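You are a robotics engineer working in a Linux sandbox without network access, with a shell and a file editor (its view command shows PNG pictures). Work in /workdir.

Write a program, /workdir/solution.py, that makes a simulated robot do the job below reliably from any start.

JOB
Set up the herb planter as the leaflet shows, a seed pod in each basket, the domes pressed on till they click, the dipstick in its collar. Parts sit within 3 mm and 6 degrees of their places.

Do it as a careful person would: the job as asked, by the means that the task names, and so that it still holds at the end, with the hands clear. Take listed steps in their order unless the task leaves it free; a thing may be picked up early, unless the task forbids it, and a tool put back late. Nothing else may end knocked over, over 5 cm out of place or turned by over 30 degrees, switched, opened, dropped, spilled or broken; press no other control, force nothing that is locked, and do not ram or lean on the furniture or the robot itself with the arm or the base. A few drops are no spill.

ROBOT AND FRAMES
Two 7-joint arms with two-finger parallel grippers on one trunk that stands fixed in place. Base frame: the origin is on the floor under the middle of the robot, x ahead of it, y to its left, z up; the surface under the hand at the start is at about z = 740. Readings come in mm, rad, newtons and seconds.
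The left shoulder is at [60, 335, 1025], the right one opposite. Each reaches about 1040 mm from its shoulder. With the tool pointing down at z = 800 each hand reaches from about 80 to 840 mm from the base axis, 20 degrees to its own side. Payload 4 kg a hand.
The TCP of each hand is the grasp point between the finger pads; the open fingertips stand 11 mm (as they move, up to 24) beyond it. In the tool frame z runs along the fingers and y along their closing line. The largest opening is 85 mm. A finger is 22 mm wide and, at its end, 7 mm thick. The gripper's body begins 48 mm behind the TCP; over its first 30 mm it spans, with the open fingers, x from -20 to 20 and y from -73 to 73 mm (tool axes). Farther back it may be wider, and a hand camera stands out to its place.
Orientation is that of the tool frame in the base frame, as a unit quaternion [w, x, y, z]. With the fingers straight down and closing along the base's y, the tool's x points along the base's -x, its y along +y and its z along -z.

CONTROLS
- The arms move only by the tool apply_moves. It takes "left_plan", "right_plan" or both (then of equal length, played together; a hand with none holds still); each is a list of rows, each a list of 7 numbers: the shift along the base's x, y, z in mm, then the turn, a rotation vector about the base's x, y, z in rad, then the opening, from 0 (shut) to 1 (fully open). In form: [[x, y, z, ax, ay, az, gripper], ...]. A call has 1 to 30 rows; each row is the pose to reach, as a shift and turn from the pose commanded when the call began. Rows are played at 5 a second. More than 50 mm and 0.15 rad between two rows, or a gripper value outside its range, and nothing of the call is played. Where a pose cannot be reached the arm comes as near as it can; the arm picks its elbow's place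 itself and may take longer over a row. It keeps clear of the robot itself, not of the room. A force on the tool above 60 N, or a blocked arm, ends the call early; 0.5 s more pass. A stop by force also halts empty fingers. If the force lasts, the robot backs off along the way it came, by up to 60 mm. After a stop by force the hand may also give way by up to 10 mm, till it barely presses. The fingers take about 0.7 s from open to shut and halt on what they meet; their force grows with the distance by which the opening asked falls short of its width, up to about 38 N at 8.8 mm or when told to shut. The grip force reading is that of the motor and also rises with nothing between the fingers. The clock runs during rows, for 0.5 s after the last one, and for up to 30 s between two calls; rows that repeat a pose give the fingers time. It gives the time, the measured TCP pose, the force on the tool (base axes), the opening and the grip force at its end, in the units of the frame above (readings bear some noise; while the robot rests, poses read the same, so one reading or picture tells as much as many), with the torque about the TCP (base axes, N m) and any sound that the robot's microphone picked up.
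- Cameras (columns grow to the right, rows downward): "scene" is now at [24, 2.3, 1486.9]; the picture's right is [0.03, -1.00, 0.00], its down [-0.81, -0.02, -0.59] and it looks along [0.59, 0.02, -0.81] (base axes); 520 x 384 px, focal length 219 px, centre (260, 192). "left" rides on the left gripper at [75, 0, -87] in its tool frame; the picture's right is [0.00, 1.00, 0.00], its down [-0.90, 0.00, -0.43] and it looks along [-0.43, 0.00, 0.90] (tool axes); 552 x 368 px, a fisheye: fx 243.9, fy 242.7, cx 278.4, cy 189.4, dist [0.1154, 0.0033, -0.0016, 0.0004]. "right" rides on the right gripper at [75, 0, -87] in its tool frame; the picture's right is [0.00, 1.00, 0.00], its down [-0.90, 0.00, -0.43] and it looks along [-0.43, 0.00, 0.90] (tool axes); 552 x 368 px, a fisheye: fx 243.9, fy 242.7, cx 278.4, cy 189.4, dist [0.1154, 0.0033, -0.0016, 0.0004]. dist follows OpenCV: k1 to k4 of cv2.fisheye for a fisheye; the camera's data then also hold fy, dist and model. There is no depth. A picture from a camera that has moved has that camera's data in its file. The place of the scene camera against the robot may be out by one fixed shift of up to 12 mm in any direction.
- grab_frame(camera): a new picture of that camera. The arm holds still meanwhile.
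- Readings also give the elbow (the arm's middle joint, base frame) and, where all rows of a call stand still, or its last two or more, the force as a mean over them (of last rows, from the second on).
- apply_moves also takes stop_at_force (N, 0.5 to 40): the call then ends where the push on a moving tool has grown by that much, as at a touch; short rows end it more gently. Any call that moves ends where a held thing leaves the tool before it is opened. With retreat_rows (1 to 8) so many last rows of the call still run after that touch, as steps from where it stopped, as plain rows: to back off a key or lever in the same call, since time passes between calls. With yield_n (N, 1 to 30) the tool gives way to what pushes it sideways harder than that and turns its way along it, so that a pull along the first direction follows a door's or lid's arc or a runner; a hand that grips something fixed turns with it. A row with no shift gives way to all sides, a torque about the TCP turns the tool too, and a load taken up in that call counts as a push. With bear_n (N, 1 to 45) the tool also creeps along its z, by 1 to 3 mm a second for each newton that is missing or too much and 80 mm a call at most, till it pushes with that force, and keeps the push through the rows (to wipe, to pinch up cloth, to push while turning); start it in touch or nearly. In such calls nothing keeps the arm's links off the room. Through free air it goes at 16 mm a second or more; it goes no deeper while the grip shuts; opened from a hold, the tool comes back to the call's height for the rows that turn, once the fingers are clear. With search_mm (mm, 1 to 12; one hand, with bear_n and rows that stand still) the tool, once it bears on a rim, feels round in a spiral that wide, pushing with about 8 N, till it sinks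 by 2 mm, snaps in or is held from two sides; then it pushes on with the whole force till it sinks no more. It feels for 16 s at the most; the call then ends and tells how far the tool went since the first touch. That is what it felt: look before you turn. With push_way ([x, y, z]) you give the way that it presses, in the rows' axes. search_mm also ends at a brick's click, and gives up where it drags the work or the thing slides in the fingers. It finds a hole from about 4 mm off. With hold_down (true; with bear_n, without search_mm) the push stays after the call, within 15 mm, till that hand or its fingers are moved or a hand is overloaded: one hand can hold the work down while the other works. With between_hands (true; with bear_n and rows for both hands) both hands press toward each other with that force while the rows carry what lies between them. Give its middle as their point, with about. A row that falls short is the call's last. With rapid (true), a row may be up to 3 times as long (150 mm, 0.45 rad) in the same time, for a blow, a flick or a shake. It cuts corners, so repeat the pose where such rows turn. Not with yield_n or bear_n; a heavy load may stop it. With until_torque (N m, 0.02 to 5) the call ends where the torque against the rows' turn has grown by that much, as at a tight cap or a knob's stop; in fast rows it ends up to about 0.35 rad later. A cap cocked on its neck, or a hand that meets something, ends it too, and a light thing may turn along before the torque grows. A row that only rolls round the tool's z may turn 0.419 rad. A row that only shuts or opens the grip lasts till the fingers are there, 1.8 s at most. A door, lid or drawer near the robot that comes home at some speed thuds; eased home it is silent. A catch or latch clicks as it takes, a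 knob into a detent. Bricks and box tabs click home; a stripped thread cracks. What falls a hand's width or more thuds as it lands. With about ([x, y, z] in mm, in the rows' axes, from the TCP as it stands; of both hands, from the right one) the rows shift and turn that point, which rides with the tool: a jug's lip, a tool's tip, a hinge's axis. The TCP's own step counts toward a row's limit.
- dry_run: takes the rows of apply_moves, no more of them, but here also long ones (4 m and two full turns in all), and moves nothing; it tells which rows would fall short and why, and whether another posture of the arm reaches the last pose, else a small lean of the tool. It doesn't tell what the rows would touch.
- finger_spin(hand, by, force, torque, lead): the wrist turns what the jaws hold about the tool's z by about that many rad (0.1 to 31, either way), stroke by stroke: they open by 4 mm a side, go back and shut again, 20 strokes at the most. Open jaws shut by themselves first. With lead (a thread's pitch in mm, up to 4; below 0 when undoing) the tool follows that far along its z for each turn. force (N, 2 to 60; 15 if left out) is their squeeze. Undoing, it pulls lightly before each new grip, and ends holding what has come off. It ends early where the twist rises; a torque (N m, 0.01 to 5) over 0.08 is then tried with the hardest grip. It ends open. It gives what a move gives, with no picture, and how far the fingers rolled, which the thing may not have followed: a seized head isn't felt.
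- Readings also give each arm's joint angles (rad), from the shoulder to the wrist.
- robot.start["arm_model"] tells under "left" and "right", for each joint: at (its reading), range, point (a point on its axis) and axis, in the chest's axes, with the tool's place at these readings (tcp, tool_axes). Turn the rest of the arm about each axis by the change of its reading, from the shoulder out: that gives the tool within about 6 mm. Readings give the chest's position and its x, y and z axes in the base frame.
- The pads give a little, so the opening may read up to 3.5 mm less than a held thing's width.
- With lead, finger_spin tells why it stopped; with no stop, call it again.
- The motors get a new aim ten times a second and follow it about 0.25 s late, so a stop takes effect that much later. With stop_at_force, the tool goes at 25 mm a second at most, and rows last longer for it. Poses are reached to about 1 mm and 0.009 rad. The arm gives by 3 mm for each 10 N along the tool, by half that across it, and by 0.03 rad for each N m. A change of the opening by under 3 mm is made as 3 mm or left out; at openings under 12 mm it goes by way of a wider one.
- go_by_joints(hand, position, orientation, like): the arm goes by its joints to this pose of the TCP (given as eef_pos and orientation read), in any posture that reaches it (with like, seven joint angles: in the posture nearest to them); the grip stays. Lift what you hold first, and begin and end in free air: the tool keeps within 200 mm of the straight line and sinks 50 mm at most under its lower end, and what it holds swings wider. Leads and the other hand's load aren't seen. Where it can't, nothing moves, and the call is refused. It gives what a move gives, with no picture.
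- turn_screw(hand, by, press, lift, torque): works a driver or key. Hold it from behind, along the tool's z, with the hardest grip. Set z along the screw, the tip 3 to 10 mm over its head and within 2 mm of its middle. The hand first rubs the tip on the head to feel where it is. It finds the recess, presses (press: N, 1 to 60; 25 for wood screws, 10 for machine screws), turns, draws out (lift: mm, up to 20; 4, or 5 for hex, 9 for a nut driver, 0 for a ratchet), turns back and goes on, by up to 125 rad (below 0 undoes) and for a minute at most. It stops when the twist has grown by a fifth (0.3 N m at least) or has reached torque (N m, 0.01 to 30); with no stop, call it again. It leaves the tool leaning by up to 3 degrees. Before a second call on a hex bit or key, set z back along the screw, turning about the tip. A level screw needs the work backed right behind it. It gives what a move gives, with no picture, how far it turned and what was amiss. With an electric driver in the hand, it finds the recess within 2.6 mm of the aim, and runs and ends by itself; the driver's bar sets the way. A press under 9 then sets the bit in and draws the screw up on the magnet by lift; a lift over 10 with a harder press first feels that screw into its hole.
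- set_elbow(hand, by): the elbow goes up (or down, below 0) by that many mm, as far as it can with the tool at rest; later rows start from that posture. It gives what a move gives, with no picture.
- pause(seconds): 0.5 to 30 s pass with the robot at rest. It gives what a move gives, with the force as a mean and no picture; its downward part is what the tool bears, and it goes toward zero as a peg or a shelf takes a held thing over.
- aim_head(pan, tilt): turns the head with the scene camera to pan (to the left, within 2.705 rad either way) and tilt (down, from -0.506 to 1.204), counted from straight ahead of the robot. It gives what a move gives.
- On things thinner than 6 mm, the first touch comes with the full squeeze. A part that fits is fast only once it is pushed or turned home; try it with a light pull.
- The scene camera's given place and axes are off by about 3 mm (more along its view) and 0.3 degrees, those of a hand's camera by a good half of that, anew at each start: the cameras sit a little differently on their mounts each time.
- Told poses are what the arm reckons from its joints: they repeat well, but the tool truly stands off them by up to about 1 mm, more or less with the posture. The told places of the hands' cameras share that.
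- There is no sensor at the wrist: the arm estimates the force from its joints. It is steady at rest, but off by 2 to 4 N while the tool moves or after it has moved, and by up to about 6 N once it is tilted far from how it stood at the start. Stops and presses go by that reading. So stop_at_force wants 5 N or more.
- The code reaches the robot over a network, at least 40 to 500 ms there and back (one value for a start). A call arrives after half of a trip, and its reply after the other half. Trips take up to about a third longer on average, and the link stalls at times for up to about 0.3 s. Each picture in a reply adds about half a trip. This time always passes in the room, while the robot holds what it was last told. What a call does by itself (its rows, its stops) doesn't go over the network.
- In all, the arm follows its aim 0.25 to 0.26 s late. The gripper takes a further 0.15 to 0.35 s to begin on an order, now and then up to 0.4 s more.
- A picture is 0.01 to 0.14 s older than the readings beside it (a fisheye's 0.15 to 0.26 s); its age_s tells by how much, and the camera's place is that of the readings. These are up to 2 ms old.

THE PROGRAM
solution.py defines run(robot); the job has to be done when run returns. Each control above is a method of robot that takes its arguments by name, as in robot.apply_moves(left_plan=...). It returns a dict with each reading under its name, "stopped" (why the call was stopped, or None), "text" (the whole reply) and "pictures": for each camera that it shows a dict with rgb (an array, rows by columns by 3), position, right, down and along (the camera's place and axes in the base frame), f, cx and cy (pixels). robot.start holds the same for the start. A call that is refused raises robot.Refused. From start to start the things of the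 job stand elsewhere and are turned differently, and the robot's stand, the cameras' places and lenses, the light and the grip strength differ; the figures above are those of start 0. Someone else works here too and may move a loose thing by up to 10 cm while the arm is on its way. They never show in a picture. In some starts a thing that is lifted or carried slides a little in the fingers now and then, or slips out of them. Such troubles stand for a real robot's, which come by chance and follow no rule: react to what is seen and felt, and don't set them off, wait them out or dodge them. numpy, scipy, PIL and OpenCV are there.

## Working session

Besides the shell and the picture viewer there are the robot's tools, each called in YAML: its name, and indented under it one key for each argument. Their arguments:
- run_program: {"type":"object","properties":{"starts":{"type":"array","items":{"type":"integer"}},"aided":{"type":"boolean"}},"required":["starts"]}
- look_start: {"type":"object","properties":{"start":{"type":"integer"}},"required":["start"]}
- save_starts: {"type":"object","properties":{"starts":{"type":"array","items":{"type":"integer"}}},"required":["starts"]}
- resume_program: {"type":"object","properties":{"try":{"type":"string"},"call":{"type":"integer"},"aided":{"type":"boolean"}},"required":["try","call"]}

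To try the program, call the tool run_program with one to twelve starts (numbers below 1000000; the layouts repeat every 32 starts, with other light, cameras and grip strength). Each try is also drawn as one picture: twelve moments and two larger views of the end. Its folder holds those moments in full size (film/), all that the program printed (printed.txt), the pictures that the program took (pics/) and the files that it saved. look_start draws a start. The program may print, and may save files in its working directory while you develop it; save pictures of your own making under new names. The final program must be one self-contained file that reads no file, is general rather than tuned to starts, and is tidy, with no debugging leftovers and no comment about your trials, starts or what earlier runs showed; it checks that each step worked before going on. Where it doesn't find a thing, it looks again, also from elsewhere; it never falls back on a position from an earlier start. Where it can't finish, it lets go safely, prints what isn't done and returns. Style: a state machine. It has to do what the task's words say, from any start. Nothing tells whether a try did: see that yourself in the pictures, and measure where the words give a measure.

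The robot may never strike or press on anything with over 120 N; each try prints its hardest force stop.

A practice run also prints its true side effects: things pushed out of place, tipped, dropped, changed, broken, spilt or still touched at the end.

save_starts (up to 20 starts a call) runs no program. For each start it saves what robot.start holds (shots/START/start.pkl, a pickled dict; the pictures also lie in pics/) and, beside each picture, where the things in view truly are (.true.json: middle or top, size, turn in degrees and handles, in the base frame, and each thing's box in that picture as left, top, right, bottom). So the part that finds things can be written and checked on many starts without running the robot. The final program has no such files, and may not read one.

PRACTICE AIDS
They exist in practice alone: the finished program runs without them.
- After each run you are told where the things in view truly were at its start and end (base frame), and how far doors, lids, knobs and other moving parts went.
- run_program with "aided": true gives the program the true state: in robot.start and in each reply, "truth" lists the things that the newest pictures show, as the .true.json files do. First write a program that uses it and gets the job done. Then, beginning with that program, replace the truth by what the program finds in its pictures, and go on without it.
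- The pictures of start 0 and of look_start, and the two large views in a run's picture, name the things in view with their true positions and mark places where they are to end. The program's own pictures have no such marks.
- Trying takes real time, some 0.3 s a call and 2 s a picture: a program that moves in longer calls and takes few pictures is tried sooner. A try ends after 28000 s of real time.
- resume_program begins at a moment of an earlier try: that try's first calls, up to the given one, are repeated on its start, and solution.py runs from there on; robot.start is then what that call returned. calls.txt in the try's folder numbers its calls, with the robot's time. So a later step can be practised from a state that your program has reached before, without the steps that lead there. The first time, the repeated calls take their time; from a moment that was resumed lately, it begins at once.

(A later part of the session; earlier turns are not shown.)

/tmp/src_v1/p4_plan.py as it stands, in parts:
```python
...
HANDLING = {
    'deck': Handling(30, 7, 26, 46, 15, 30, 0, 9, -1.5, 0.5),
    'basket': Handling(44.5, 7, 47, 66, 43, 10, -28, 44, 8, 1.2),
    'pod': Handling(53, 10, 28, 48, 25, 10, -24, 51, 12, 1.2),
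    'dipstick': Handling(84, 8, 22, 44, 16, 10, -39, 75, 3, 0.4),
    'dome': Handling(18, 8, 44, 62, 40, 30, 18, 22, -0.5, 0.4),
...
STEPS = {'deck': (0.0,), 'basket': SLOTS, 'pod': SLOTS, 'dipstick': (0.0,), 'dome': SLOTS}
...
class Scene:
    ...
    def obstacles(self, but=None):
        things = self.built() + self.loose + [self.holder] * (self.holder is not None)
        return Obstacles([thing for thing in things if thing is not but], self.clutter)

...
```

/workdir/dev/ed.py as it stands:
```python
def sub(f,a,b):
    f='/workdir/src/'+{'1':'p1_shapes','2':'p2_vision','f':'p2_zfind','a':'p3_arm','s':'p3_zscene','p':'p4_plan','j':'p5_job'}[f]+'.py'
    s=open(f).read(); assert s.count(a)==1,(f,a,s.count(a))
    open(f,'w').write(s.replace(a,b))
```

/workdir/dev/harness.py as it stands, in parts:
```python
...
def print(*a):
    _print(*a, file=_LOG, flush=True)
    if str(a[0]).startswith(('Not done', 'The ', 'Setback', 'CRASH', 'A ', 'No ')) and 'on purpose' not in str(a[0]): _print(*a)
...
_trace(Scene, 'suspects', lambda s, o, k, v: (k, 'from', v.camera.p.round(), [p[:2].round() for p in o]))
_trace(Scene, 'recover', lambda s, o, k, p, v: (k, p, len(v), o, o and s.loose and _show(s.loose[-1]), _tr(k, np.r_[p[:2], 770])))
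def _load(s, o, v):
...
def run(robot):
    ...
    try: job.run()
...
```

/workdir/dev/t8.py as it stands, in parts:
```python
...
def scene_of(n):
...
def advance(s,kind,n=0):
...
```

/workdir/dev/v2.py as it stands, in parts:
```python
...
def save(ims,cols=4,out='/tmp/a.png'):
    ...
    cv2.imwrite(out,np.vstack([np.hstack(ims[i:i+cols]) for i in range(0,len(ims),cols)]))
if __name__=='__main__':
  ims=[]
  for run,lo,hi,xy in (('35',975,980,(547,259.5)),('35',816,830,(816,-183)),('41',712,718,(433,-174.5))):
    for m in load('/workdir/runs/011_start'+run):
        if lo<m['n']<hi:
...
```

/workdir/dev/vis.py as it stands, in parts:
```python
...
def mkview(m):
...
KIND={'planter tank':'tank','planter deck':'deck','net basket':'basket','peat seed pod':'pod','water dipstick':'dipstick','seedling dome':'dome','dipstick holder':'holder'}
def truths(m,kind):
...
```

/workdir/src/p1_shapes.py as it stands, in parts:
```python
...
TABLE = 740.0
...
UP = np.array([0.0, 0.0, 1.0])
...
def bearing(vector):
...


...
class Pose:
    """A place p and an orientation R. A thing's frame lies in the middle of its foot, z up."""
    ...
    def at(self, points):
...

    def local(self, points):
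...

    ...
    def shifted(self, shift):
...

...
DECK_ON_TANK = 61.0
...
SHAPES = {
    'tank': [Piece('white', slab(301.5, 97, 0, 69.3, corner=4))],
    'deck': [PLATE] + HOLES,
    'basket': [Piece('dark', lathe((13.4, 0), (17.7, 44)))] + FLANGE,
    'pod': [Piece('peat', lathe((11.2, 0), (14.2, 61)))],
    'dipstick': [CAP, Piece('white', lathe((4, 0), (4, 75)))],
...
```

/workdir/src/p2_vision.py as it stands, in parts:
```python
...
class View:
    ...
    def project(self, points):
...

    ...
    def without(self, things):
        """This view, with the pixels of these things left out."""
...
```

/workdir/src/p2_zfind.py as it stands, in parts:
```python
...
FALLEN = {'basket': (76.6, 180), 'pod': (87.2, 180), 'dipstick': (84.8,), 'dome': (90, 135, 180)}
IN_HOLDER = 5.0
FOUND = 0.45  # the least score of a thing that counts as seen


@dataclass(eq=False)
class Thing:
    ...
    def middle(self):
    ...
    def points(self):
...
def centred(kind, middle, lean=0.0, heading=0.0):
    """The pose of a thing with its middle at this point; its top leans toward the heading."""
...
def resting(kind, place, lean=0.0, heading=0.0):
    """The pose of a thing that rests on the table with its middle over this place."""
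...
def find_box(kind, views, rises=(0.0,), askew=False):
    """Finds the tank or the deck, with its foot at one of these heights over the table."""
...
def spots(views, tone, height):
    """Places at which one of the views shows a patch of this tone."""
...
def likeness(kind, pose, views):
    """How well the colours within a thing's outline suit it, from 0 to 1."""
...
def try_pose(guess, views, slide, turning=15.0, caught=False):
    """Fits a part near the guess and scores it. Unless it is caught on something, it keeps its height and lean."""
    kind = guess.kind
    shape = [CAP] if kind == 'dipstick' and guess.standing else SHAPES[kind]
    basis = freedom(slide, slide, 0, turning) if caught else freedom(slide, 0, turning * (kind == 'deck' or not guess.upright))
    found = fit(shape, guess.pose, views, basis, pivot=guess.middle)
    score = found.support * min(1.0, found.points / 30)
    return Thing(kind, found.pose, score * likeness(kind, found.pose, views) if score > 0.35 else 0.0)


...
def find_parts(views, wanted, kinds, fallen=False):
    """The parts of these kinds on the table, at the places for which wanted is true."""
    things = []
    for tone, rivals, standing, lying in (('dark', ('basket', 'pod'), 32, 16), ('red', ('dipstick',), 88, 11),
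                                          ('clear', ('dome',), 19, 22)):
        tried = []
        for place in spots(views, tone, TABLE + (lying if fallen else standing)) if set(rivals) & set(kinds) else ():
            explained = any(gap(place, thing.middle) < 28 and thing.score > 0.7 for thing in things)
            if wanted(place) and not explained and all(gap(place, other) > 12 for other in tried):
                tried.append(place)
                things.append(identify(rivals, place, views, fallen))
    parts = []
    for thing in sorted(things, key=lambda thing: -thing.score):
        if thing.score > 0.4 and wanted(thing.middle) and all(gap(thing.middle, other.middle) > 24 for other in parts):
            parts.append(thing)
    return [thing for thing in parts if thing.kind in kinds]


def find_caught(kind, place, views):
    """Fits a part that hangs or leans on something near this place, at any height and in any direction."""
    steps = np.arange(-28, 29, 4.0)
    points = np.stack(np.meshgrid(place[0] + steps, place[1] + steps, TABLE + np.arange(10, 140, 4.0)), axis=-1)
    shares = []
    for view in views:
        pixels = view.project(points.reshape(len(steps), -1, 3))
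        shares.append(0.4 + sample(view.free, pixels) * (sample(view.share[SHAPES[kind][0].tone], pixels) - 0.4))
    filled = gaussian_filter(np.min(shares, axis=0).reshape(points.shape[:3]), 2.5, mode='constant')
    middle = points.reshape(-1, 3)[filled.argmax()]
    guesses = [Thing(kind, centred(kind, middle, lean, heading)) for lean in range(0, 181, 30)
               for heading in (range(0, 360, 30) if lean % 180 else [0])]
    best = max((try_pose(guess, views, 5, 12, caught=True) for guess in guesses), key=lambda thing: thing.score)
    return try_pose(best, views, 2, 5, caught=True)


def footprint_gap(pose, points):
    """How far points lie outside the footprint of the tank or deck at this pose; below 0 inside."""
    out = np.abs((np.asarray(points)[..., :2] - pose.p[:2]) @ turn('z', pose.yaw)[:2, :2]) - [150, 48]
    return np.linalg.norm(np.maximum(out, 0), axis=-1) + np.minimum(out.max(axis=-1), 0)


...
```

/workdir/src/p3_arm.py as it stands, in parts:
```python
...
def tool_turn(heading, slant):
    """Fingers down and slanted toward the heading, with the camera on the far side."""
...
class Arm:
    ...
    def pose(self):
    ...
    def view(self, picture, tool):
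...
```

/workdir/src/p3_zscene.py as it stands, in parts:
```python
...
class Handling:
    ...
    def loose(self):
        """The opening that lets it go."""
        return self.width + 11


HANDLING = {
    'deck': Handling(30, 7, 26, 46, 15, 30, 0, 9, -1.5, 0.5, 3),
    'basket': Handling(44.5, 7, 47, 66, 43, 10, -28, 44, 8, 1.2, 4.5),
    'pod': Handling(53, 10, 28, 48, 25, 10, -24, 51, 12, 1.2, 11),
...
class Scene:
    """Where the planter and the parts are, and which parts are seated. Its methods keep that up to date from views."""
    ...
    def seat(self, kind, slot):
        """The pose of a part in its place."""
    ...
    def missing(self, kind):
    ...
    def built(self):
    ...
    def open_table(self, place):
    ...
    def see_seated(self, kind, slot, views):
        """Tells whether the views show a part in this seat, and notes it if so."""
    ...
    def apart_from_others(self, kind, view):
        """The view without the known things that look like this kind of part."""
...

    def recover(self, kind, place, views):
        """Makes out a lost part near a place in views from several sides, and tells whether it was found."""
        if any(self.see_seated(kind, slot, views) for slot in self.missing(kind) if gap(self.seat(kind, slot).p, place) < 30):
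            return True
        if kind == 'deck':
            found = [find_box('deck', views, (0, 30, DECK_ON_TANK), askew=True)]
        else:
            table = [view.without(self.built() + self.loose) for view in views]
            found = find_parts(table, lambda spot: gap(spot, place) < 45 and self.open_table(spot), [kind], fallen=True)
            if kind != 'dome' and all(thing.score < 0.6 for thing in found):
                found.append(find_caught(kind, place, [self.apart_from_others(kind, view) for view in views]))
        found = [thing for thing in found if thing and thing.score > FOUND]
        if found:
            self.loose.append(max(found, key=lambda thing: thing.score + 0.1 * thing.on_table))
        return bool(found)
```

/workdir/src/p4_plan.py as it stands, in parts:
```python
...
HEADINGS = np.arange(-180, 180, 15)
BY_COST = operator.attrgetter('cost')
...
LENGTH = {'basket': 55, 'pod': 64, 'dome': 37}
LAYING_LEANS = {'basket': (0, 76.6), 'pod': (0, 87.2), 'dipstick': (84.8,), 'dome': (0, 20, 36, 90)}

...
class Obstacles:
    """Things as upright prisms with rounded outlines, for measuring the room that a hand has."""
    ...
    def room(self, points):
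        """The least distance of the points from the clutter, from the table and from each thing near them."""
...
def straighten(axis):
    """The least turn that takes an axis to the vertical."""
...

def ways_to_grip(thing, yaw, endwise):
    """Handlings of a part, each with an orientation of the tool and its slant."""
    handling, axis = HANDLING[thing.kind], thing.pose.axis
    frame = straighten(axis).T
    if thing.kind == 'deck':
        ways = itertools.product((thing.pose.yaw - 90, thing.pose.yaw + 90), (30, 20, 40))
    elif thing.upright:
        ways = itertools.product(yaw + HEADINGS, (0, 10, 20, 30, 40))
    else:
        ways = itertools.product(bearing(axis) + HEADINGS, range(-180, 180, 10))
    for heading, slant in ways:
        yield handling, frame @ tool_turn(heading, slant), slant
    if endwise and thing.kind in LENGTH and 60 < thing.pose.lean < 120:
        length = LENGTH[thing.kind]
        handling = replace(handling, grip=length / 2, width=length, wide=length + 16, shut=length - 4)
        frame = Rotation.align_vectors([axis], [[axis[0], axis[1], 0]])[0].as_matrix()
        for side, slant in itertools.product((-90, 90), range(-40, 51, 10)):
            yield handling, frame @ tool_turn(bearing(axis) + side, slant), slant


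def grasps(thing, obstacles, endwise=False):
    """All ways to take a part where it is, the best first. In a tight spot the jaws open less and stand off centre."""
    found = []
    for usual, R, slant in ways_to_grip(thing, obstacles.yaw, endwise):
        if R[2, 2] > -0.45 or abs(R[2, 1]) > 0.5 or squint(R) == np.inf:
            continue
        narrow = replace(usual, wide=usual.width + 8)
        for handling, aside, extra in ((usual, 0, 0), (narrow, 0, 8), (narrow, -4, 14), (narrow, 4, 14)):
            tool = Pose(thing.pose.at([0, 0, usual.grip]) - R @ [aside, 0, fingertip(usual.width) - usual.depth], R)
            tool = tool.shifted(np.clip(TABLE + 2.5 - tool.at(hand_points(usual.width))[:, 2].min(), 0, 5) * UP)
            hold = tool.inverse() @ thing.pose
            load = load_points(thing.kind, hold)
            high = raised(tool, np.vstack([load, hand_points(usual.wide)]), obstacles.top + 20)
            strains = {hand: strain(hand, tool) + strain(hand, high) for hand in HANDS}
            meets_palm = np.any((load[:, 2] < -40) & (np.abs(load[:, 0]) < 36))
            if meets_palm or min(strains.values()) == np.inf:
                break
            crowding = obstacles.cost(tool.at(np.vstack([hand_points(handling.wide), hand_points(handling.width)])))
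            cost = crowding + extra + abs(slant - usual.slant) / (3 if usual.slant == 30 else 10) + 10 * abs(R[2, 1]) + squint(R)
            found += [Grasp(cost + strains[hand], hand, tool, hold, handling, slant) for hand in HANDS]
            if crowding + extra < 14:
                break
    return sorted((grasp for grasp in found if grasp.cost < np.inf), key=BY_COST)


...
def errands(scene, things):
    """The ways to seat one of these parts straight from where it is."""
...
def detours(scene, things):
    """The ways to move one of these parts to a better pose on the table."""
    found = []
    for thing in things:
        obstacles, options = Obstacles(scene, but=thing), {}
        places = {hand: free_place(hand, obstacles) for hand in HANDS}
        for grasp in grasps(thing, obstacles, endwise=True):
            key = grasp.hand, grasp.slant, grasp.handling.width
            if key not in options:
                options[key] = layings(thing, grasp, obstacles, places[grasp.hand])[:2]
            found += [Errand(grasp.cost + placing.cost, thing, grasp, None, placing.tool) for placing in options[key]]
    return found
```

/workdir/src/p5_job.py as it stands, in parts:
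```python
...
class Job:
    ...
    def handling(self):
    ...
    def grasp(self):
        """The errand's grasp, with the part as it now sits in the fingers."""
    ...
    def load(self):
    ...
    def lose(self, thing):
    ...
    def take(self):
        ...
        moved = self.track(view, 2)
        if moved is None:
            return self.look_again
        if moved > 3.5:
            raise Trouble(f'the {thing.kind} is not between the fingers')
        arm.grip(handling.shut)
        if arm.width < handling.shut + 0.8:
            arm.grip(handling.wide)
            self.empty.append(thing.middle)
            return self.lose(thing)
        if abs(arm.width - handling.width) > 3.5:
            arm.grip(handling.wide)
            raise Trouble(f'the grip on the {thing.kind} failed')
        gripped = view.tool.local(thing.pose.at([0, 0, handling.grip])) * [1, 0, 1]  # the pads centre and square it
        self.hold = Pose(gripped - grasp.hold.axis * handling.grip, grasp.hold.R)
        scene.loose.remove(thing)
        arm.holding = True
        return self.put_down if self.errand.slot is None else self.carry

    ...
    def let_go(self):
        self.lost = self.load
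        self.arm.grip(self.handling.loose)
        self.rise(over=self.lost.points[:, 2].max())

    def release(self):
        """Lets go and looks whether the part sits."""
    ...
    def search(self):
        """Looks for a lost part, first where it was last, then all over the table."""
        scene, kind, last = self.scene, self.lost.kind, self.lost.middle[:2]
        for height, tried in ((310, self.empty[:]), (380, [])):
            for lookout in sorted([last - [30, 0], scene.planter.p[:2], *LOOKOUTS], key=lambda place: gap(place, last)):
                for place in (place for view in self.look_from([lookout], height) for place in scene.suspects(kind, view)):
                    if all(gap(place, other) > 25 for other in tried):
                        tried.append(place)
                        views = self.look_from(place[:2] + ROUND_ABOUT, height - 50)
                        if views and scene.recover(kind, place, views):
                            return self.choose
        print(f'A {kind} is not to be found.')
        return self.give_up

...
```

```bash
cd /workdir; for s in 66 67 69 73; do echo "== $s"; grep "DROP\|Setback\|recover\|approach\|put_down\|^No \|^A " runs/014_start$s/log.txt | cut -c1-165 | awk '{k=$1$2$3$4} !(k in seen && $1=="recover" && $0~/False/){print} {seen[k]=1}' | tail -16; done
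```

```text
== 66
     recover basket [ 410.3 -164.6  761.5] 3 True bas[ 410 -164  761]L76/106@0.68 ([412.0, -170.0, 760.0], 724.0, 78, 163.0)
[88 t132] approach basket at [520.4 380.5 776. ] lean 0 left head -30/-45 slant 0 slot -113.5 cost 9.7
[115 t170] approach basket at [735.3 292.7 776. ] lean 0 left head -30/-60 slant 10 slot -50.0 cost 11.7
     DROP basket frac 0.53 at [640.3 198.7 919.8]
Setback: on purpose basket
     recover basket [592.  -1.] 3 False False ([471.0, -161.0, 767.0], 740.0, 0, 42.0)
     recover basket [592.  53.] 3 False False ([619.0, 197.0, 840.0], 798.0, 62, 66.0)
     recover basket [592. 149.] 3 False False ([594.0, 213.0, 800.0], 773.0, 0, -119.0)
     recover basket [628. 188.] 3 True bas[617 206 831]L88/119@0.48 ([594.0, 213.0, 800.0], 773.0, 0, -119.0)
[183 t257] approach basket at [ 472.  -161.1  776. ] lean 0 right head 30/60 slant 0 slot 113.5 cost 10.3
[211 t300] approach basket at [ 409.9 -164.2  761.5] lean 77 left head -74/-105 slant -20 slot 50.0 cost 20.9
     DROP basket frac 0.68 at [546.8  -1.9 930. ]
Setback: on purpose basket
     recover basket [523. -28.] 3 True bas[507 -48 761]L76/-165@0.77 ([513.0, -45.0, 760.0], 724.0, 78, 72.0)
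[243 t344] approach basket at [507.1 -47.7 761.5] lean 77 left head 14/-120 slant -20 slot 50.0 cost 22.7
No basket can be taken where it is.
== 67
     recover basket [ 589. -112.] 3 False False ([519.0, -266.0, 760.0], 722.0, 78, 149.0)
     recover basket [589. -58.] 3 False False ([602.0, 53.0, 827.0], 786.0, 50, 126.0)
     recover basket [607. -28.] 3 False False ([602.0, 53.0, 827.0], 786.0, 50, 126.0)
     recover basket [593.5  50.  773. ] 3 False False ([602.0, 53.0, 827.0], 786.0, 50, 126.0)
     recover basket [ 595. -139.] 3 False False ([519.0, -266.0, 760.0], 722.0, 78, 149.0)
     recover basket [ 497.9 -258.1  761.5] 3 False False ([519.0, -266.0, 760.0], 722.0, 78, 149.0)
     recover basket [592. -55.] 3 False False ([602.0, 53.0, 827.0], 786.0, 50, 126.0)
     recover basket [ 517.9 -273.2  761.5] 3 True bas[ 517 -273  759]L79/-114@0.50 ([519.0, -266.0, 760.0], 722.0, 78, 149.0)
[434 t460] approach basket at [ 827.4 -408.6  776. ] lean 0 right head 1/46 slant 20 slot 113.5 cost 19.0
[460 t489] approach basket at [ 517.5 -272.7  759.2] lean 79 right head 65/105 slant -20 slot 50.0 cost 21.4
     recover basket [ 516.9 -272.2  761.5] 3 False False ([519.0, -266.0, 760.0], 722.0, 78, 149.0)
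     recover basket [595. -43.] 3 False False ([594.0, -114.0, 800.0], 773.0, 0, 42.0)
     recover basket [593.8  49.9 773. ] 3 False False ([602.0, 53.0, 827.0], 786.0, 50, 126.0)
     recover basket [ 516.1 -275.8  761.5] 3 False False ([519.0, -266.0, 760.0], 722.0, 78, 149.0)
     recover basket [595. -46.] 3 False False ([594.0, -114.0, 800.0], 773.0, 0, 42.0)
A basket is not to be found.
== 69
[266 t310] approach basket at [835.  367.3 761.5] lean 77 left head -62/26 slant 30 slot None cost 24.8
[278 t325] put_down 
Setback: the part slipped out of the fingers
     recover basket [541. 158.] 3 False False ([556.0, 208.0, 800.0], 773.0, 0, -172.0)
     recover basket [520. 122.] 3 False False ([503.0, 53.0, 800.0], 773.0, 0, -173.0)
     recover basket [589. 110.] 3 False False ([503.0, 53.0, 800.0], 773.0, 0, -173.0)
     recover basket [598. 143.] 3 False False ([556.0, 208.0, 800.0], 773.0, 0, -172.0)
     recover basket [556. -16.] 3 False False ([484.0, -8.0, 800.0], 773.0, 0, -128.0)
     recover basket [586.  62.] 3 False False ([503.0, 53.0, 800.0], 773.0, 0, -173.0)
     recover basket [541. 155.] 3 False False ([556.0, 208.0, 800.0], 773.0, 0, -172.0)
     recover basket [523. 128.] 3 False False ([503.0, 53.0, 800.0], 773.0, 0, -173.0)
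     recover basket [589. 107.] 3 False False ([503.0, 53.0, 800.0], 773.0, 0, -173.0)
     recover basket [598. 140.] 3 False False ([556.0, 208.0, 800.0], 773.0, 0, -172.0)
     recover basket [553. -16.] 3 False False ([484.0, -8.0, 800.0], 773.0, 0, -128.0)
     recover basket [589.  77.] 3 False False ([503.0, 53.0, 800.0], 773.0, 0, -173.0)
A basket is not to be found.
== 73
[344 t392] approach pod at [463.2 267.1 774. ] lean 0 left head -35/-80 slant 0 slot -113.5 cost 9.9
[375 t430] approach pod at [ 683.3 -193.7  774. ] lean 0 right head 40/70 slant 10 slot 50.0 cost 8.5
     DROP pod frac 0.39 at [ 616.4 -122.   945.8]
Setback: on purpose pod
     recover pod [567.  -91.7 752.9] 3 True pod[567 -93 753]L87/156@0.54 ([570.0, -94.0, 753.0], 736.0, 86, -114.0)
[406 t459] approach pod at [ 890.6 -327.5  774. ] lean 0 right head 25/70 slant 40 slot 50.0 cost 19.9
[435 t495] approach pod at [590.   13.  841.6] lean 87 left head -110/-64 slant 70 slot 113.5 cost 28.4
     DROP pod frac -1.00 at [567.2   2.2 898.8]
Setback: on purpose pod
     recover pod [313. -79.] 3 False False ([385.0, -91.0, 809.0], 777.0, 0, 92.0)
     recover pod [587.6   7.3 777. ] 3 False False ([531.0, -23.0, 809.0], 777.0, 0, -37.0)
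     recover pod [440.3 -63.6 777. ] 3 False False ([385.0, -91.0, 809.0], 777.0, 0, 92.0)
     recover pod [592. -49.] 3 False False ([570.0, -94.0, 753.0], 736.0, 86, -114.0)
     recover pod [516.3 222.9 752.9] 3 True pod[516 223 753]L87/148@0.72 ([518.0, 221.0, 753.0], 732.0, 86, 69.0)
[534 t582] approach pod at [515.5 222.5 752.9] lean 87 right head 148/101 slant 70 slot 113.5 cost 48.2
No pod can be taken where it is.
```

```bash
cd /workdir && grep "DROP\|Setback\|True bas\|approach\|put_down\|  ! " runs/014_start69/log.txt | grep -v dry_run | cut -c1-175 | tail -24; cd dev; cat > v4.py <<'E'
from v2 import *
def best(run,lo,hi,pt,k=2):
    M=[m for m in load('/workdir/runs/'+run) if lo<m['n']<hi]
    M.sort(key=lambda m:np.hypot(m['pos'][0]+50-pt[0],m['pos'][1]-pt[1]))
    out=[]
    for m in M[:k*3:3]:
        v=mkview(m); c=v.project(np.array(pt,float)).astype(int); S=170
        x0=int(np.clip(c[0]-S//2,0,552-S)); y0=int(np.clip(c[1]-S//2,0,368-S))
        im=cv2.resize(cv2.imread(m['file'])[y0:y0+S,x0:x0+S],(320,320),interpolation=cv2.INTER_CUBIC); cv2.putText(im,'%s %d'%(run[-2:],m['n']),(3,14),0,.5,(0,255,255),1); out.append(im)
    return out
if __name__=='__main__':
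  save(best('014_start66',130,183,(619,196,840))+best('014_start67',200,460,(602,53,827))+best('014_start67',200,460,(519,-266,760))+best('014_start73',380,560,(570,-94,753)))
E
python v4.py
```

```text
[29 t49] approach deck at [713.7  49.9 753. ] lean 0 left head -15/-19 slant 20 slot 0.0 cost 9.6
   ! 41 apply_moves  stopped in row 5 (left hand): the held thing left the tool; the comman
Setback: the part slipped out of the fingers
[59 t81] approach deck at [711.2  49.2 752.3] lean 0 left head -15/-19 slant 20 slot 0.0 cost 9.7
[86 t110] approach basket at [683.6 307.8 776. ] lean 0 left head -34/-49 slant 0 slot 113.5 cost 9.5
     DROP basket frac 0.62 at [581.9 227.7 920.2]
Setback: on purpose basket
     recover basket [637.6 264.6 761.5] 3 True bas[638 264 761]L76/86@0.68 ([637.0, 257.0, 760.0], 731.0, 78, -4.0)
[118 t144] approach basket at [ 450.3 -206.4  776. ] lean 0 right head 41/71 slant 0 slot -113.5 cost 10.0
[145 t174] approach basket at [ 710.2 -223.9  776. ] lean 0 right head 41/71 slant 10 slot -50.0 cost 12.8
   ! 158 apply_moves thud 
     DROP basket frac 0.44 at [605.5 -87.3 918.8]
Setback: on purpose basket
     recover basket [576.2 -51.  776. ] 3 True bas[576 -52 776]@0.76 ([576.0, -53.0, 767.0], 740.0, 0, 129.0)
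[176 t205] approach basket at [576.2 -51.6 776. ] lean 0 right head 11/71 slant 0 slot -50.0 cost 10.5
[204 t243] approach basket at [768.2 330.3 776. ] lean 0 left head -19/-49 slant 10 slot 113.5 cost 13.3
     DROP basket frac -1.00 at [767.4 329.5 864.1]
Setback: on purpose basket
     recover basket [835.1 367.3 761.5] 3 True bas[835 367 761]L76/27@0.71 ([827.0, 365.0, 760.0], 731.0, 78, -63.0)
[234 t272] approach basket at [637.6 264.  761.5] lean 77 left head 90/-64 slant 60 slot 113.5 cost 31.3
[266 t310] approach basket at [835.  367.3 761.5] lean 77 left head -62/26 slant 30 slot None cost 24.8
[278 t325] put_down 
   ! 287 apply_moves thud stopped in row 2 (left hand): the held thing left the tool; the comman
Setback: the part slipped out of the fingers
```

View /tmp/a.png

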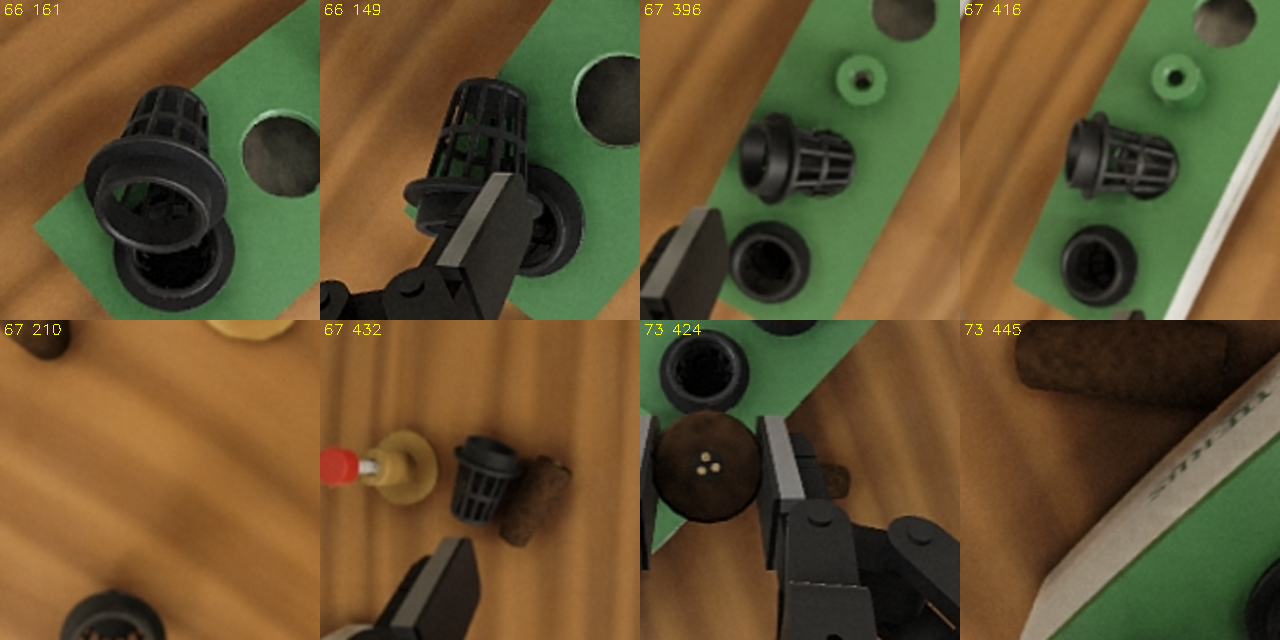

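```bash
cd /workdir/dev && cat > v5.py <<'E'
from v2 import *
import sys
M=load('/workdir/runs/014_start69')
seen={}
for m in M:
    if m['n']>287:
        for P,t in truths(m,'basket'):
            if t['centre'][2]<790 or t['tilt']>5: seen.setdefault((tuple(t['centre']),t['tilt']),[]).append(m['n'])
print(seen)
E
python v5.py; sed -n '/\[287 /,$p' ../runs/014_start69/log.txt | grep suspects | head -8 | cut -c1-220; ls ../runs/014_start69/film
```

```text
{((1084.0, 320.0, 759.0), 79): [291, 295, 299, 303, 307, 311, 315, 319, 323, 327, 331, 335, 339, 343, 347, 351, 355, 359, 363, 367, 371, 375, 379, 383, 387, 391, 395, 399, 403, 409, 413, 417, 421, 425, 429, 434, 438, 442, 446, 450, 454, 458, 462, 466, 470, 474, 478, 482, 486, 490, 494, 498, 502, 506, 510, 514, 518, 522, 526, 530, 534, 538, 542, 546, 552, 556, 560, 564, 568, 572]}
     suspects basket from [ 743.  367. 1050.] []
     suspects basket from [ 780.  260. 1050.] []
     suspects basket from [ 799.  520. 1050.] []
     suspects basket from [ 600.  260. 1050.] [array([541., 158.]), array([520., 122.]), array([589., 110.]), array([598., 143.]), array([535., 148.])]
     suspects basket from [ 600.  519. 1051.] []
     suspects basket from [ 799.   -1. 1050.] []
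     suspects basket from [ 519.  100. 1050.] [array([535., 143.]), array([538., 158.]), array([535., 148.])]
     suspects basket from [ 600.   -1. 1050.] [array([556., -16.]), array([586.,  62.]), array([505., 119.]), array([538., -28.]), array([583.,  86.]), array([535., 148.])]
00_0s.png
01_36s.png
02_61s.png
03_96s.png
04_120s.png
05_166s.png
06_205s.png
07_286s.png
08_353s.png
09_485s.png
10_568s.png
11_636s.png
```

```bash
cd /workdir/dev && cat > cases.py <<'E'
from v2 import *
import re
class C:
    def gap(s,p): p=np.asarray(p); return np.hypot(np.maximum(885-p[...,0],0),np.maximum(np.abs(p[...,1]-30)-225,0))
def cases(run):
    """each recover call of a log: kind, place, views' metas, seated set, outcome"""
    M={m['n']:m for m in load(run)}; ns=sorted(M); L=open(run+'/log.txt').read().split('\n'); seated=set(); out=[]; i=None
    for l in L:
        m=re.match(r'\[(\d+) t\d+\] (\w+)',l)
        if m:
            if m[2]=='search': i=np.searchsorted(ns,int(m[1])+1)
            continue
        m=re.match(r'\s+see_seated (\w+) (\S+) True',l)
        if m: seated.add((m[1],float(m[2])))
        if l.strip().startswith('suspects'): i+=1
        m=re.match(r'\s+recover (\w+) \[([^\]]*)\] (\d) (\w+)',l)
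        if m:
            k=int(m[3]); ms=[M[n] for n in ns[i:i+k]]; i+=k
            if len(ms)==k: out.append(dict(run=run[-12:],kind=m[1],place=np.array(m[2].split(),float),ms=ms,seated=set(seated),ok=m[4]=='True'))
    return out
def scene_for(c):
    m=c['ms'][-1]; sc=Scene(); sc.planter=Pose(*m['planter']); sc.clutter=C(); sc.seated={k:np.zeros(2) for k in c['seated']}
    T={}
    for mm in c['ms']:
        for t in mm['all'] or []:
            if t['name'] in KIND: T[t['name'],tuple(np.round(np.array(t['centre'])/6))]=t
    lost=None
    for t in T.values():
        k=KIND[t['name']]
        if k in('tank','holder') or (k=='deck' and c['kind']!='deck'): continue
        inseat=any(kk==k and gap(sc.seat(kk,s).p,t['centre'])<8 and t['tilt']<10 for kk,s in sc.seated)
        if inseat: continue
        if k==c['kind'] and gap(t['centre'],c['place'])<55 and (lost is None or gap(t['centre'],c['place'])<gap(lost['centre'],c['place'])): lost=t
    for t in T.values():
        k=KIND[t['name']]
        if t is not lost and k in FALLEN and t['tilt']<5 and t['foot_top_z'][0]<748: sc.loose.append(Thing(k,resting(k,t['centre'])))
    return sc,lost
if __name__=='__main__':
    A=[c for r in sorted(glob.glob('/workdir/runs/01[134]_*')) for c in cases(r)]
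    B=[]; seen=set()
    for c in A:
        key=(c['run'],c['kind'],tuple(np.round(c['place'][:2]/25)),len(c['seated']))
        if key not in seen and c['kind']!='deck': seen.add(key); B.append(c)
    pickle.dump(B,open('/tmp/cases.pkl','wb')); print(len(A),len(B))
    import collections
    print(collections.Counter((c['kind'],scene_for(c)[1] is not None,c['ok']) for c in B))
E
python cases.py
```

```text
192 155
Counter({('basket', False, False): 42, ('basket', True, True): 36, ('pod', True, True): 18, ('dome', True, True): 18, ('pod', False, False): 11, ('basket', True, False): 9, ('dipstick', True, True): 6, ('dome', False, False): 5, ('pod', True, False): 3, ('dipstick', False, False): 3, ('basket', False, True): 3, ('pod', False, True): 1})
```

```bash
cd /workdir/dev && cat > ev.py <<'E'
from cases import *
from multiprocessing import Pool
CEN={'basket':27.5,'pod':32,'dipstick':45,'dome':18.5}
def one(c):
    cv2.setNumThreads(1)
    sc,lost=scene_for(c); views=[mkview(m) for m in c['ms']]; kind=c['kind']; t0=time.time()
    if hasattr(sc,'make_out'): th=sc.make_out(kind,c['place'],views)
    else:
        table=[v.without(sc.built()+sc.loose) for v in views]; place=c['place']
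        f=find_parts(table,lambda s:gap(s,place)<45 and sc.open_table(s),[kind],fallen=True)
        if kind!='dome' and all(t.score<.6 for t in f): f.append(find_caught(kind,place,[sc.apart_from_others(kind,v) for v in views]))
        th=max(f,key=lambda t:t.score+.1*t.on_table) if f else None
    sco=th.score if th else 0
    err=np.linalg.norm(th.pose.at([0,0,CEN[kind]])-lost['centre']) if th and lost else -1
    dl=abs(th.pose.lean-lost['tilt']) if th and lost else -1
    return c['run'][:3]+c['run'][-3:],c['ms'][0]['n'],kind,lost and (lost['centre'],lost['tilt']),sco,err,dl,time.time()-t0,th and th.middle.round()
if __name__=='__main__':
    B=pickle.load(open('/tmp/cases.pkl','rb'))
    if len(sys.argv)>1: B=[c for c in B if c['kind'] in sys.argv[1]]
    R=Pool(2).map(one,B,1)
    pos=[r for r in R if r[3]]; neg=[r for r in R if not r[3]]
    good=[r for r in pos if r[4]>.45 and r[5]<5 and r[6]<10]
    print('good',len(good),'of',len(pos),'min scores',np.sort([round(r[4],2) for r in good])[:6].tolist(),'time',round(max(r[7] for r in R),1))
    for r in pos:
        if r not in good: print(' POS',*r[:4],'score %.2f err %.0f lean %.0f'%r[4:7])
    for r in sorted(neg,key=lambda r:-r[4])[:8]: print(' NEG',*r[:3],'%.2f'%r[4],r[8])
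E
OMP_NUM_THREADS=1 timeout 570 python ev.py
```

```text
good 76 of 90 min scores [0.48, 0.5, 0.54, 0.54, 0.55, 0.57] time 3.1
 POS /01t35 384 pod ([547.0, 50.0, 847.0], 0) score 0.00 err 6 lean 13
 POS /01t40 78 basket ([597.0, 153.0, 827.0], 49) score 0.39 err 26 lean 99
 POS /01t66 173 basket ([619.0, 197.0, 840.0], 62) score 0.48 err 10 lean 26
 POS /01t67 146 basket ([602.0, 53.0, 827.0], 50) score 0.41 err 11 lean 87
 POS /01t67 170 basket ([602.0, 53.0, 827.0], 50) score 0.47 err 6 lean 1
 POS /01t67 277 basket ([602.0, 53.0, 827.0], 50) score 0.37 err 7 lean 103
 POS /01t67 479 basket ([519.0, -266.0, 760.0], 78) score 0.36 err 4 lean 16
 POS /01t67 519 basket ([602.0, 53.0, 827.0], 50) score 0.47 err 7 lean 17
 POS /01t72 85 basket ([599.0, 154.0, 828.0], 54) score 0.00 err 56 lean 41
 POS /01t72 97 basket ([599.0, 154.0, 828.0], 54) score 0.40 err 36 lean 89
 POS /01t72 133 basket ([599.0, 154.0, 828.0], 54) score 0.40 err 28 lean 121
 POS /01t72 614 dipstick ([739.0, -328.0, 791.0], 0) score 0.00 err 3 lean 0
 POS /01t73 323 pod ([603.0, 41.0, 847.0], 0) score 0.40 err 26 lean 46
 POS /01t73 496 pod ([570.0, -94.0, 753.0], 86) score 0.00 err 40 lean 69
 NEG /01t34 137 basket 0.00 [589. 152. 803.]
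 NEG /01t34 149 basket 0.00 [599. 220. 806.]
 NEG /01t34 161 basket 0.00 [590.  53. 802.]
 NEG /01t34 173 basket 0.00 [603. 216. 809.]
 NEG /01t34 185 basket 0.00 [603. 146. 810.]
 NEG /01t34 197 basket 0.00 [598.  -7. 810.]
 NEG /01t34 209 basket 0.00 [595.  57. 804.]
 NEG /01t34 377 pod 0.00 [608.  52. 819.]
```

```bash
cd /workdir/dev && python - <<'E'
from ed import sub
sub('f','''    return Thing(kind, found.pose, score * likeness(kind, found.pose, views) if score > 0.35 else 0.0)''',
'''    return Thing(kind, found.pose, score * likeness(kind, found.pose, views) if score > GLIMPSED else 0.0)''')
sub('f','''FOUND = 0.45  # the least score of a thing that counts as seen
''','''FOUND = 0.45  # the least score of a thing that counts as seen
GLIMPSED = 0.3  # the least score of one that is worth a try
''')
sub('f','''        for place in spots(views, tone, TABLE + (lying if fallen else standing)) if set(rivals) & set(kinds) else ():
            explained''','''        heights = ([lying] * fallen + [standing]) * bool(set(rivals) & set(kinds))
        for place in (place for height in heights for place in spots(views, tone, TABLE + height)):
            explained''')
sub('f','''        if thing.score > 0.4 and wanted(thing.middle) and all(gap(thing.middle, other.middle) > 24 for other in parts):
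            parts.append(thing)
''','''        apart = all(gap(thing.middle, other.middle) > 24 for other in parts)
        if thing.score > (GLIMPSED if fallen else 0.4) and wanted(thing.middle) and apart:
            parts.append(thing)
''')
s=open('/workdir/src/p2_zfind.py').read()
a=s.index("    middle = points.reshape(-1, 3)[filled.argmax()]"); b=s.index("def footprint_gap")
s=s[:a]+'''    middles = points.reshape(-1, 3)[filled.ravel() > 0.85 * filled.max()]
    rng = np.random.default_rng(0)
    things = [Thing(kind, centred(kind, rng.choice(middles), np.degrees(np.arccos(rng.uniform(-1, 1))), rng.uniform(0, 360)))
              for _ in range(160)] + [Thing(kind, centred(kind, rng.choice(middles))) for _ in range(10)]
    for slide, turning, best in ((6, 14, 10), (4, 10, 3), (2, 5, 1)):
        things = sorted((try_pose(thing, views, slide, turning, caught=True) for thing in things), key=lambda thing: -thing.score)[:best]
    return things[0]


'''+s[b:]
open('/workdir/src/p2_zfind.py','w').write(s)
s=open('/workdir/src/p3_zscene.py').read()
a=s.index("    def recover(")
s=s[:a]+'''    def make_out(self, kind, place, views):
        """The part of this kind that explains the views best near a place, however it lies; None if there is none."""
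        if kind == 'deck':
            return find_box('deck', views, (0, 30, DECK_ON_TANK), askew=True)
        table = [view.without(self.built() + self.loose) for view in views]
        found = find_parts(table, lambda spot: gap(spot, place) < 45 and self.open_table(spot), [kind], fallen=True)
        if kind != 'dome' and all(thing.score < 0.6 for thing in found):
            found.append(find_caught(kind, place, [self.apart_from_others(kind, view) for view in views]))
        return max(found, key=lambda thing: thing.score + 0.1 * thing.on_table, default=None)

    def recover(self, kind, place, views, least):
        """Notes a lost part that views from several sides show near a place, and tells whether they do."""
        if any(self.see_seated(kind, slot, views) for slot in self.missing(kind) if gap(self.seat(kind, slot).p, place) < 30):
            return True
        thing = self.make_out(kind, place, views)
        if not thing or thing.score < least:
            return False
        self.loose.append(thing)
        return True
'''
open('/workdir/src/p3_zscene.py','w').write(s)
E
sed -i "s/return c\['run'\]\[:3\]+c\['run'\]\[-3:\]/return c['run'][-11:-8]+c['run'][-3:]/" ev.py
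OMP_NUM_THREADS=1 timeout 575 python ev.py basket,pod
```

```text
multiprocessing.pool.RemoteTraceback: 
"""
Traceback (most recent call last):
  File "/workdir/dev/ev.py", line 7, in one
    if hasattr(sc,'make_out'): th=sc.make_out(kind,c['place'],views)
                                  ~~~~~~~~~~~^^^^^^^^^^^^^^^^^^^^^^^
  File "<string>", line 189, in make_out
  File "<string>", line 189, in find_caught
  File "numpy/random/_generator.pyx", line 869, in numpy.random._generator.Generator.choice
ValueError: a cannot be empty unless no samples are taken
"""

The above exception was the direct cause of the following exception:

Traceback (most recent call last):
  File "/workdir/dev/ev.py", line 20, in <module>
    R=Pool(2).map(one,B,1)
ValueError: a cannot be empty unless no samples are taken
```

```bash
cd /workdir/dev && python - <<'E'
from ed import sub
sub('f',"[filled.ravel() > 0.85 * filled.max()]","[filled.ravel() >= filled.max() - 0.15 * np.ptp(filled)]")
E
OMP_NUM_THREADS=1 timeout 575 python ev.py basket,pod
```

```text
good 59 of 66 min scores [0.48, 0.49, 0.54, 0.55, 0.56, 0.57] time 5.1
 POS 011t35 384 pod ([547.0, 50.0, 847.0], 0) score 0.26 err 2 lean 3
 POS 011t40 78 basket ([597.0, 153.0, 827.0], 49) score 0.57 err 8 lean 16
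 POS 014t67 479 basket ([519.0, -266.0, 760.0], 78) score 0.45 err 3 lean 2
 POS 014t72 85 basket ([599.0, 154.0, 828.0], 54) score 0.26 err 51 lean 70
 POS 014t72 97 basket ([599.0, 154.0, 828.0], 54) score 0.51 err 12 lean 23
 POS 014t73 323 pod ([603.0, 41.0, 847.0], 0) score 0.42 err 28 lean 105
 POS 014t73 496 pod ([570.0, -94.0, 753.0], 86) score 0.43 err 7 lean 17
 NEG 011t37 359 pod 0.30 [566. 212. 796.]
 NEG 014t69 319 basket 0.24 [542. 146. 786.]
 NEG 014t72 145 basket 0.23 [601. 108. 814.]
 NEG 014t67 384 basket 0.22 [ 596. -114.  791.]
 NEG 014t64 145 basket 0.21 [370.  40. 790.]
 NEG 014t69 307 basket 0.19 [538. 158. 787.]
 NEG 014t67 158 basket 0.18 [ 591. -113.  797.]
 NEG 014t67 253 basket 0.18 [610. -47. 793.]
```

```bash
cd /workdir/dev && python - <<'E'
from ed import sub
s=open('/workdir/src/p4_plan.py').read()
a=s.index("def ways_to_grip("); b=s.index("def grasps(")
s=s[:a]+'''def ways_to_grip(thing, yaw, anyhow):
    """Handlings of a part, each with an orientation of the tool and its slant. anyhow adds those that can't seat it."""
    usual, axis = HANDLING[thing.kind], thing.pose.axis
    frame = straighten(axis).T
    if thing.kind == 'deck':
        ways = itertools.product((thing.pose.yaw - 90, thing.pose.yaw + 90), (30, 20, 40))
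    elif thing.upright:
        ways = itertools.product(yaw + HEADINGS, (0, 10, 20, 30, 40))
    else:
        ways = itertools.product(bearing(axis) + HEADINGS, range(-180, 180, 10))
    for heading, slant in ways:
        R = frame @ tool_turn(heading, slant)
        yield usual, R, slant
        for grip, width in LOWER_GRIPS.get(thing.kind, ()) if anyhow and abs(slant) >= 70 else ():
            yield usual.gripped(grip, width), R, slant
    if anyhow and thing.kind in LENGTH and 60 < thing.pose.lean < 120:
        frame = Rotation.align_vectors([axis], [[axis[0], axis[1], 0]])[0].as_matrix()
        for side, slant in itertools.product((-90, 90), range(-40, 51, 10)):
            yield usual.gripped(LENGTH[thing.kind] / 2, LENGTH[thing.kind]), frame @ tool_turn(bearing(axis) + side, slant), slant


'''+s[b:]
open('/workdir/src/p4_plan.py','w').write(s)
sub('p',"def grasps(thing, obstacles, endwise=False):","def grasps(thing, obstacles, anyhow=False):")
sub('p',"ways_to_grip(thing, obstacles.yaw, endwise)","ways_to_grip(thing, obstacles.yaw, anyhow)")
sub('p',"grasps(thing, obstacles, endwise=True)","grasps(thing, obstacles, anyhow=True)")
sub('p',"LAYING_LEANS = {","LOWER_GRIPS = {'basket': [(20, 31)], 'pod': [(32, 25.5), (12, 23.5)], 'dipstick': [(45, 8), (15, 8)]}  # height, width\nLAYING_LEANS = {")
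sub('p',"key = grasp.hand, grasp.slant, grasp.handling.width","key = grasp.hand, grasp.slant, grasp.handling.grip")
sub('s','''        return self.width + 11
''','''        return self.width + 11

    def gripped(self, grip, width):
        """The handling with a grip at another place of the part."""
        return replace(self, grip=grip, width=width, wide=width + 17, shut=width - 3.5)
''')
sub('j','''            self.empty.append(thing.middle)
            return self.lose(thing)
        if abs(arm.width - handling.width) > 3.5:
''','''            self.failed.append(grasp)
            self.empty.append(thing.middle)
            return self.lose(thing)
        if abs(arm.width - handling.width) > 3.5 and thing.standing:
''')
sub('j',"self.arm.grip(self.handling.loose)","self.arm.grip(max(self.handling.loose, self.arm.width + 8))")
sub('j',"for height, tried in ((310, self.empty[:]), (380, [])):","for height, least, tried in ((310, FOUND, self.empty[:]), (360, GLIMPSED, [])):")
sub('j',"scene.recover(kind, place, views)","scene.recover(kind, place, views, least)")
E
sed -i "s/lambda s, o, k, p, v: (k, p, len(v)/lambda s, o, k, p, v, l: (k, p, len(v)/" harness.py
cat > t9.py <<'E'
from t8 import *
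rng=np.random.default_rng(1)
def plan(s,th):
    E=sorted(errands(s,[th]),key=BY_COST)
    if E: return '%d'%(E[0].grasp.slant)
    E=sorted(detours(s,[th]),key=BY_COST)
    return 'D%d:%d>%d c%.0f'%(E[0].grasp.handling.grip,E[0].grasp.slant,(E[0].release@E[0].grasp.hold).lean,E[0].cost) if E else 'NONE(%s)'%s.planter.local(th.middle).round()[:2]
for kind in FALLEN:
    for lean in (0,)+FALLEN[kind]:
      if kind=='dipstick' and lean==0: continue
      for where in ('wall','deck'):
        out=[]; t0=time.time()
        for n in range(12):
            s=scene_of(n); advance(s,kind,len(STEPS[kind])-1)
            th=[t for t in s.loose if t.kind==kind][0]
            for _ in range(2000):
                place=s.planter.at([rng.uniform(-200,200),rng.uniform(-110,110),0]); th.pose=resting(kind,place,lean,rng.uniform(0,360))
                if where=='deck':
                    th.pose=th.pose.shifted(77.5*UP)
                    if footprint_gap(s.planter,place)<-10 and Obstacles(s,but=th).room(th.points)[2:].min(initial=99)>0: break
                elif 0<Obstacles(s,but=th).room(th.points)[2:].min(initial=99)<3 and footprint_gap(s.planter,th.points).min()<3: break
            else: continue
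            out.append(plan(s,th))
        print(kind,lean,where,'|'.join(out),'%.1fs'%((time.time()-t0)/12))
E
timeout 570 python t9.py | cut -c1-250
```

```text
basket 0 wall 0|0|0|0|10|0|10|0|10|0|0|0 0.2s
basket 0 deck 0|0|0|0|0|0|0|0|10|0|0|0 0.1s
basket 76.6 wall D27:40>76 c32|D27:10>76 c25|D20:-80>76 c62|D20:-70>76 c26|D20:70>0 c22|D20:-80>76 c62|70|D27:10>76 c27|70|D27:30>76 c56|D20:80>0 c32|50 0.7s
basket 76.6 deck -20|-30|70|60|-20|60|-20|-20|60|-20|-20|60 0.1s
basket 180 wall D44:150>76 c60|D44:170>180 c125|D20:-180>180 c143|D44:150>76 c65|D20:150>76 c56|D20:150>76 c93|NONE([-176.  -16.])|D20:150>76 c60|D44:150>76 c59|D44:150>76 c61|D20:150>76 c71|D20:-120>180 c117 2.5s
basket 180 deck D20:150>76 c48|D20:150>76 c74|D20:150>76 c49|D20:150>76 c54|D20:150>76 c48|D20:150>76 c53|D20:150>76 c73|D20:150>76 c57|D20:150>76 c56|D20:150>76 c71|D20:150>76 c71|D20:150>76 c72 2.6s
pod 0 wall 0|0|0|0|10|0|20|0|0|0|0|0 0.3s
pod 0 deck 10|10|0|10|10|10|10|10|10|0|0|10 0.1s
pod 87.2 wall D12:-90>87 c30|NONE([180. -45.])|70|D12:-80>87 c31|D12:-70>87 c43|NONE([22. 71.])|-30|70|D32:10>87 c53|-30|D32:10>87 c36|D12:-90>87 c30 0.8s
pod 87.2 deck -30|-30|D32:0>87 c51|D53:80>0 c58|NONE([-100.   27.])|NONE([49. -1.])|70|D53:150>87 c114|D32:0>87 c38|D32:0>87 c68|D32:0>87 c50|D32:0>87 c43 0.5s
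pod 180 wall D12:-180>179 c145|D32:160>87 c108|D12:-120>87 c80|D32:-120>87 c64|D12:-180>179 c156|D32:150>87 c79|D12:-180>180 c141|D32:-120>87 c77|D12:-180>180 c158|D12:-120>87 c80|D32:150>87 c84|D32:150>87 c97 2.6s
pod 180 deck D12:-120>87 c47|D32:-120>87 c46|D12:-120>87 c46|D12:-120>87 c48|D12:-120>87 c46|D12:-120>87 c46|D32:-120>87 c44|D32:-120>87 c44|D32:-120>87 c44|D32:-120>87 c44|D32:-120>87 c43|D32:-120>87 c46 2.8s
dipstick 84.8 wall D15:-90>84 c44|D45:-80>84 c31|D45:-90>84 c38|D45:-100>84 c34|D45:-70>84 c53|-30|D45:90>84 c32|NONE([-126.   62.])|D15:-80>84 c41|-30|D45:-80>84 c27|D45:-80>84 c31 0.9s
dipstick 84.8 deck -30|NONE([-25. -19.])|70|D15:80>84 c38|D15:80>84 c45|D15:-80>84 c37|50|D84:-80>84 c87|NONE([-70. -35.])|NONE([-140.  -19.])|70|NONE([-31. -32.]) 0.5s
dome 0 wall 30|30|30|0|30|20|30|30|30|20|30|20 0.3s
dome 0 deck 0|0|10|0|10|0|0|10|30|10|0|20 0.3s
dome 90 wall NONE([-174.  -25.])|D18:30>89 c36|D18:100>36 c52|D18:30>89 c25|NONE([-45. -73.])|-30|NONE([106.  73.])|D18:30>89 c26|60|D18:30>89 c26|D18:30>89 c32|D18:30>89 c52 0.8s
dome 90 deck D18:90>36 c61|NONE([23. 33.])|D18:40>89 c46|70|NONE([-81. -32.])|70|NONE([-20.  32.])|D18:30>89 c47|70|NONE([-13.  35.])|D18:30>89 c28|D18:70>0 c29 0.7s
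dome 135 wall NONE([-73. -75.])|NONE([128.  73.])|NONE([-17.  73.])|NONE([-30. -73.])|NONE([94. 72.])|D18:110>36 c61|D18:110>35 c59|D18:160>89 c130|D18:110>35 c57|D18:150>89 c72|D18:150>89 c70|D18:150>89 c90 0.9s
dome 135 deck D18:140>90 c74|D18:130>89 c79|D18:130>89 c79|D18:120>89 c101|NONE([ 85. -33.])|D18:110>35 c59|D18:110>36 c72|NONE([-15.  36.])|D18:100>35 c85|D18:100>35 c59|D18:130>90 c65|D18:120>89 c96 1.0s
dome 180 wall D18:-120>90 c81|D18:150>89 c76|D18:-120>90 c80|D18:-180>180 c186|D18:-120>90 c81|D18:-120>89 c76|D18:150>89 c78|D18:-120>89 c78|D18:160>89 c115|D18:150>89 c77|D18:150>89 c74|D18:-120>90 c98 2.0s
dome 180 deck D18:150>89 c82|D18:150>89 c124|D18:-120>89 c94|D18:-120>90 c97|D18:-180>179 c197|D18:150>89 c89|D18:160>89 c111|D18:-120>90 c80|D18:160>89 c129|D18:-120>90 c82|D18:-120>90 c88|D18:-120>90 c111 1.7s
```

```bash
cd /workdir/dev && python - <<'E'
from ed import sub
sub('s','''    def apart_from_others(self, kind, view):
        """The view without the known things that look like this kind of part."""
        alike = [thing for thing in self.built()[1:] if SHAPES[thing.kind][0].tone == SHAPES[kind][0].tone]
        return view.without(alike + self.loose)
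''','''    def unexplained(self, kind, view):
        """The view without the loose parts that are still at their places and the seated ones that look like this kind."""
        alike = [thing for thing in self.built()[1:] if SHAPES[thing.kind][0].tone == SHAPES[kind][0].tone]
        return view.without(alike + [thing for thing in self.loose if try_pose(thing, [view], 3, 3).score > FOUND])
''')
sub('s','''        table = view.without(self.built() + self.loose)
        places = [thing.middle for thing in find_parts([table], self.open_table, [kind], fallen=True)]
''','''        view = self.unexplained(kind, view)
        places = [thing.middle for thing in find_parts([view.without(self.built())], self.open_table, [kind], fallen=True)]
''')
sub('s',"spots([self.apart_from_others(kind, view)], SHAPES[kind][0].tone, height)","spots([view], SHAPES[kind][0].tone, height)")
sub('s','''        table = [view.without(self.built() + self.loose) for view in views]
        found = find_parts(table''','''        views = [self.unexplained(kind, view) for view in views]
        table = [view.without(self.built()) for view in views]
        found = find_parts(table''')
sub('s',"find_caught(kind, place, [self.apart_from_others(kind, view) for view in views])","find_caught(kind, place, views)")
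E
grep -n "DROP dipstick" -A40 ../runs/014_start64/log.txt | grep "^[0-9]*.\[\|DROP\|recover\|lower\|grip\|  ! " | cut -c1-170 | head -24
python - <<'E'
import pickle
M=pickle.load(open('/workdir/runs/014_start64/meta.pkl','rb')); last=None
for m in M:
    for t in m['all'] or []:
        if 'holder' in t['name'] and t['centre']!=last: last=t['centre']; print(m['n'],m['tag'],last)
E
```

```text
5 prepare [562.0, -343.0, 765.0]
629 search [559.0, -323.0, 765.0]
784 carry [559.0, -322.0, 765.0]
```

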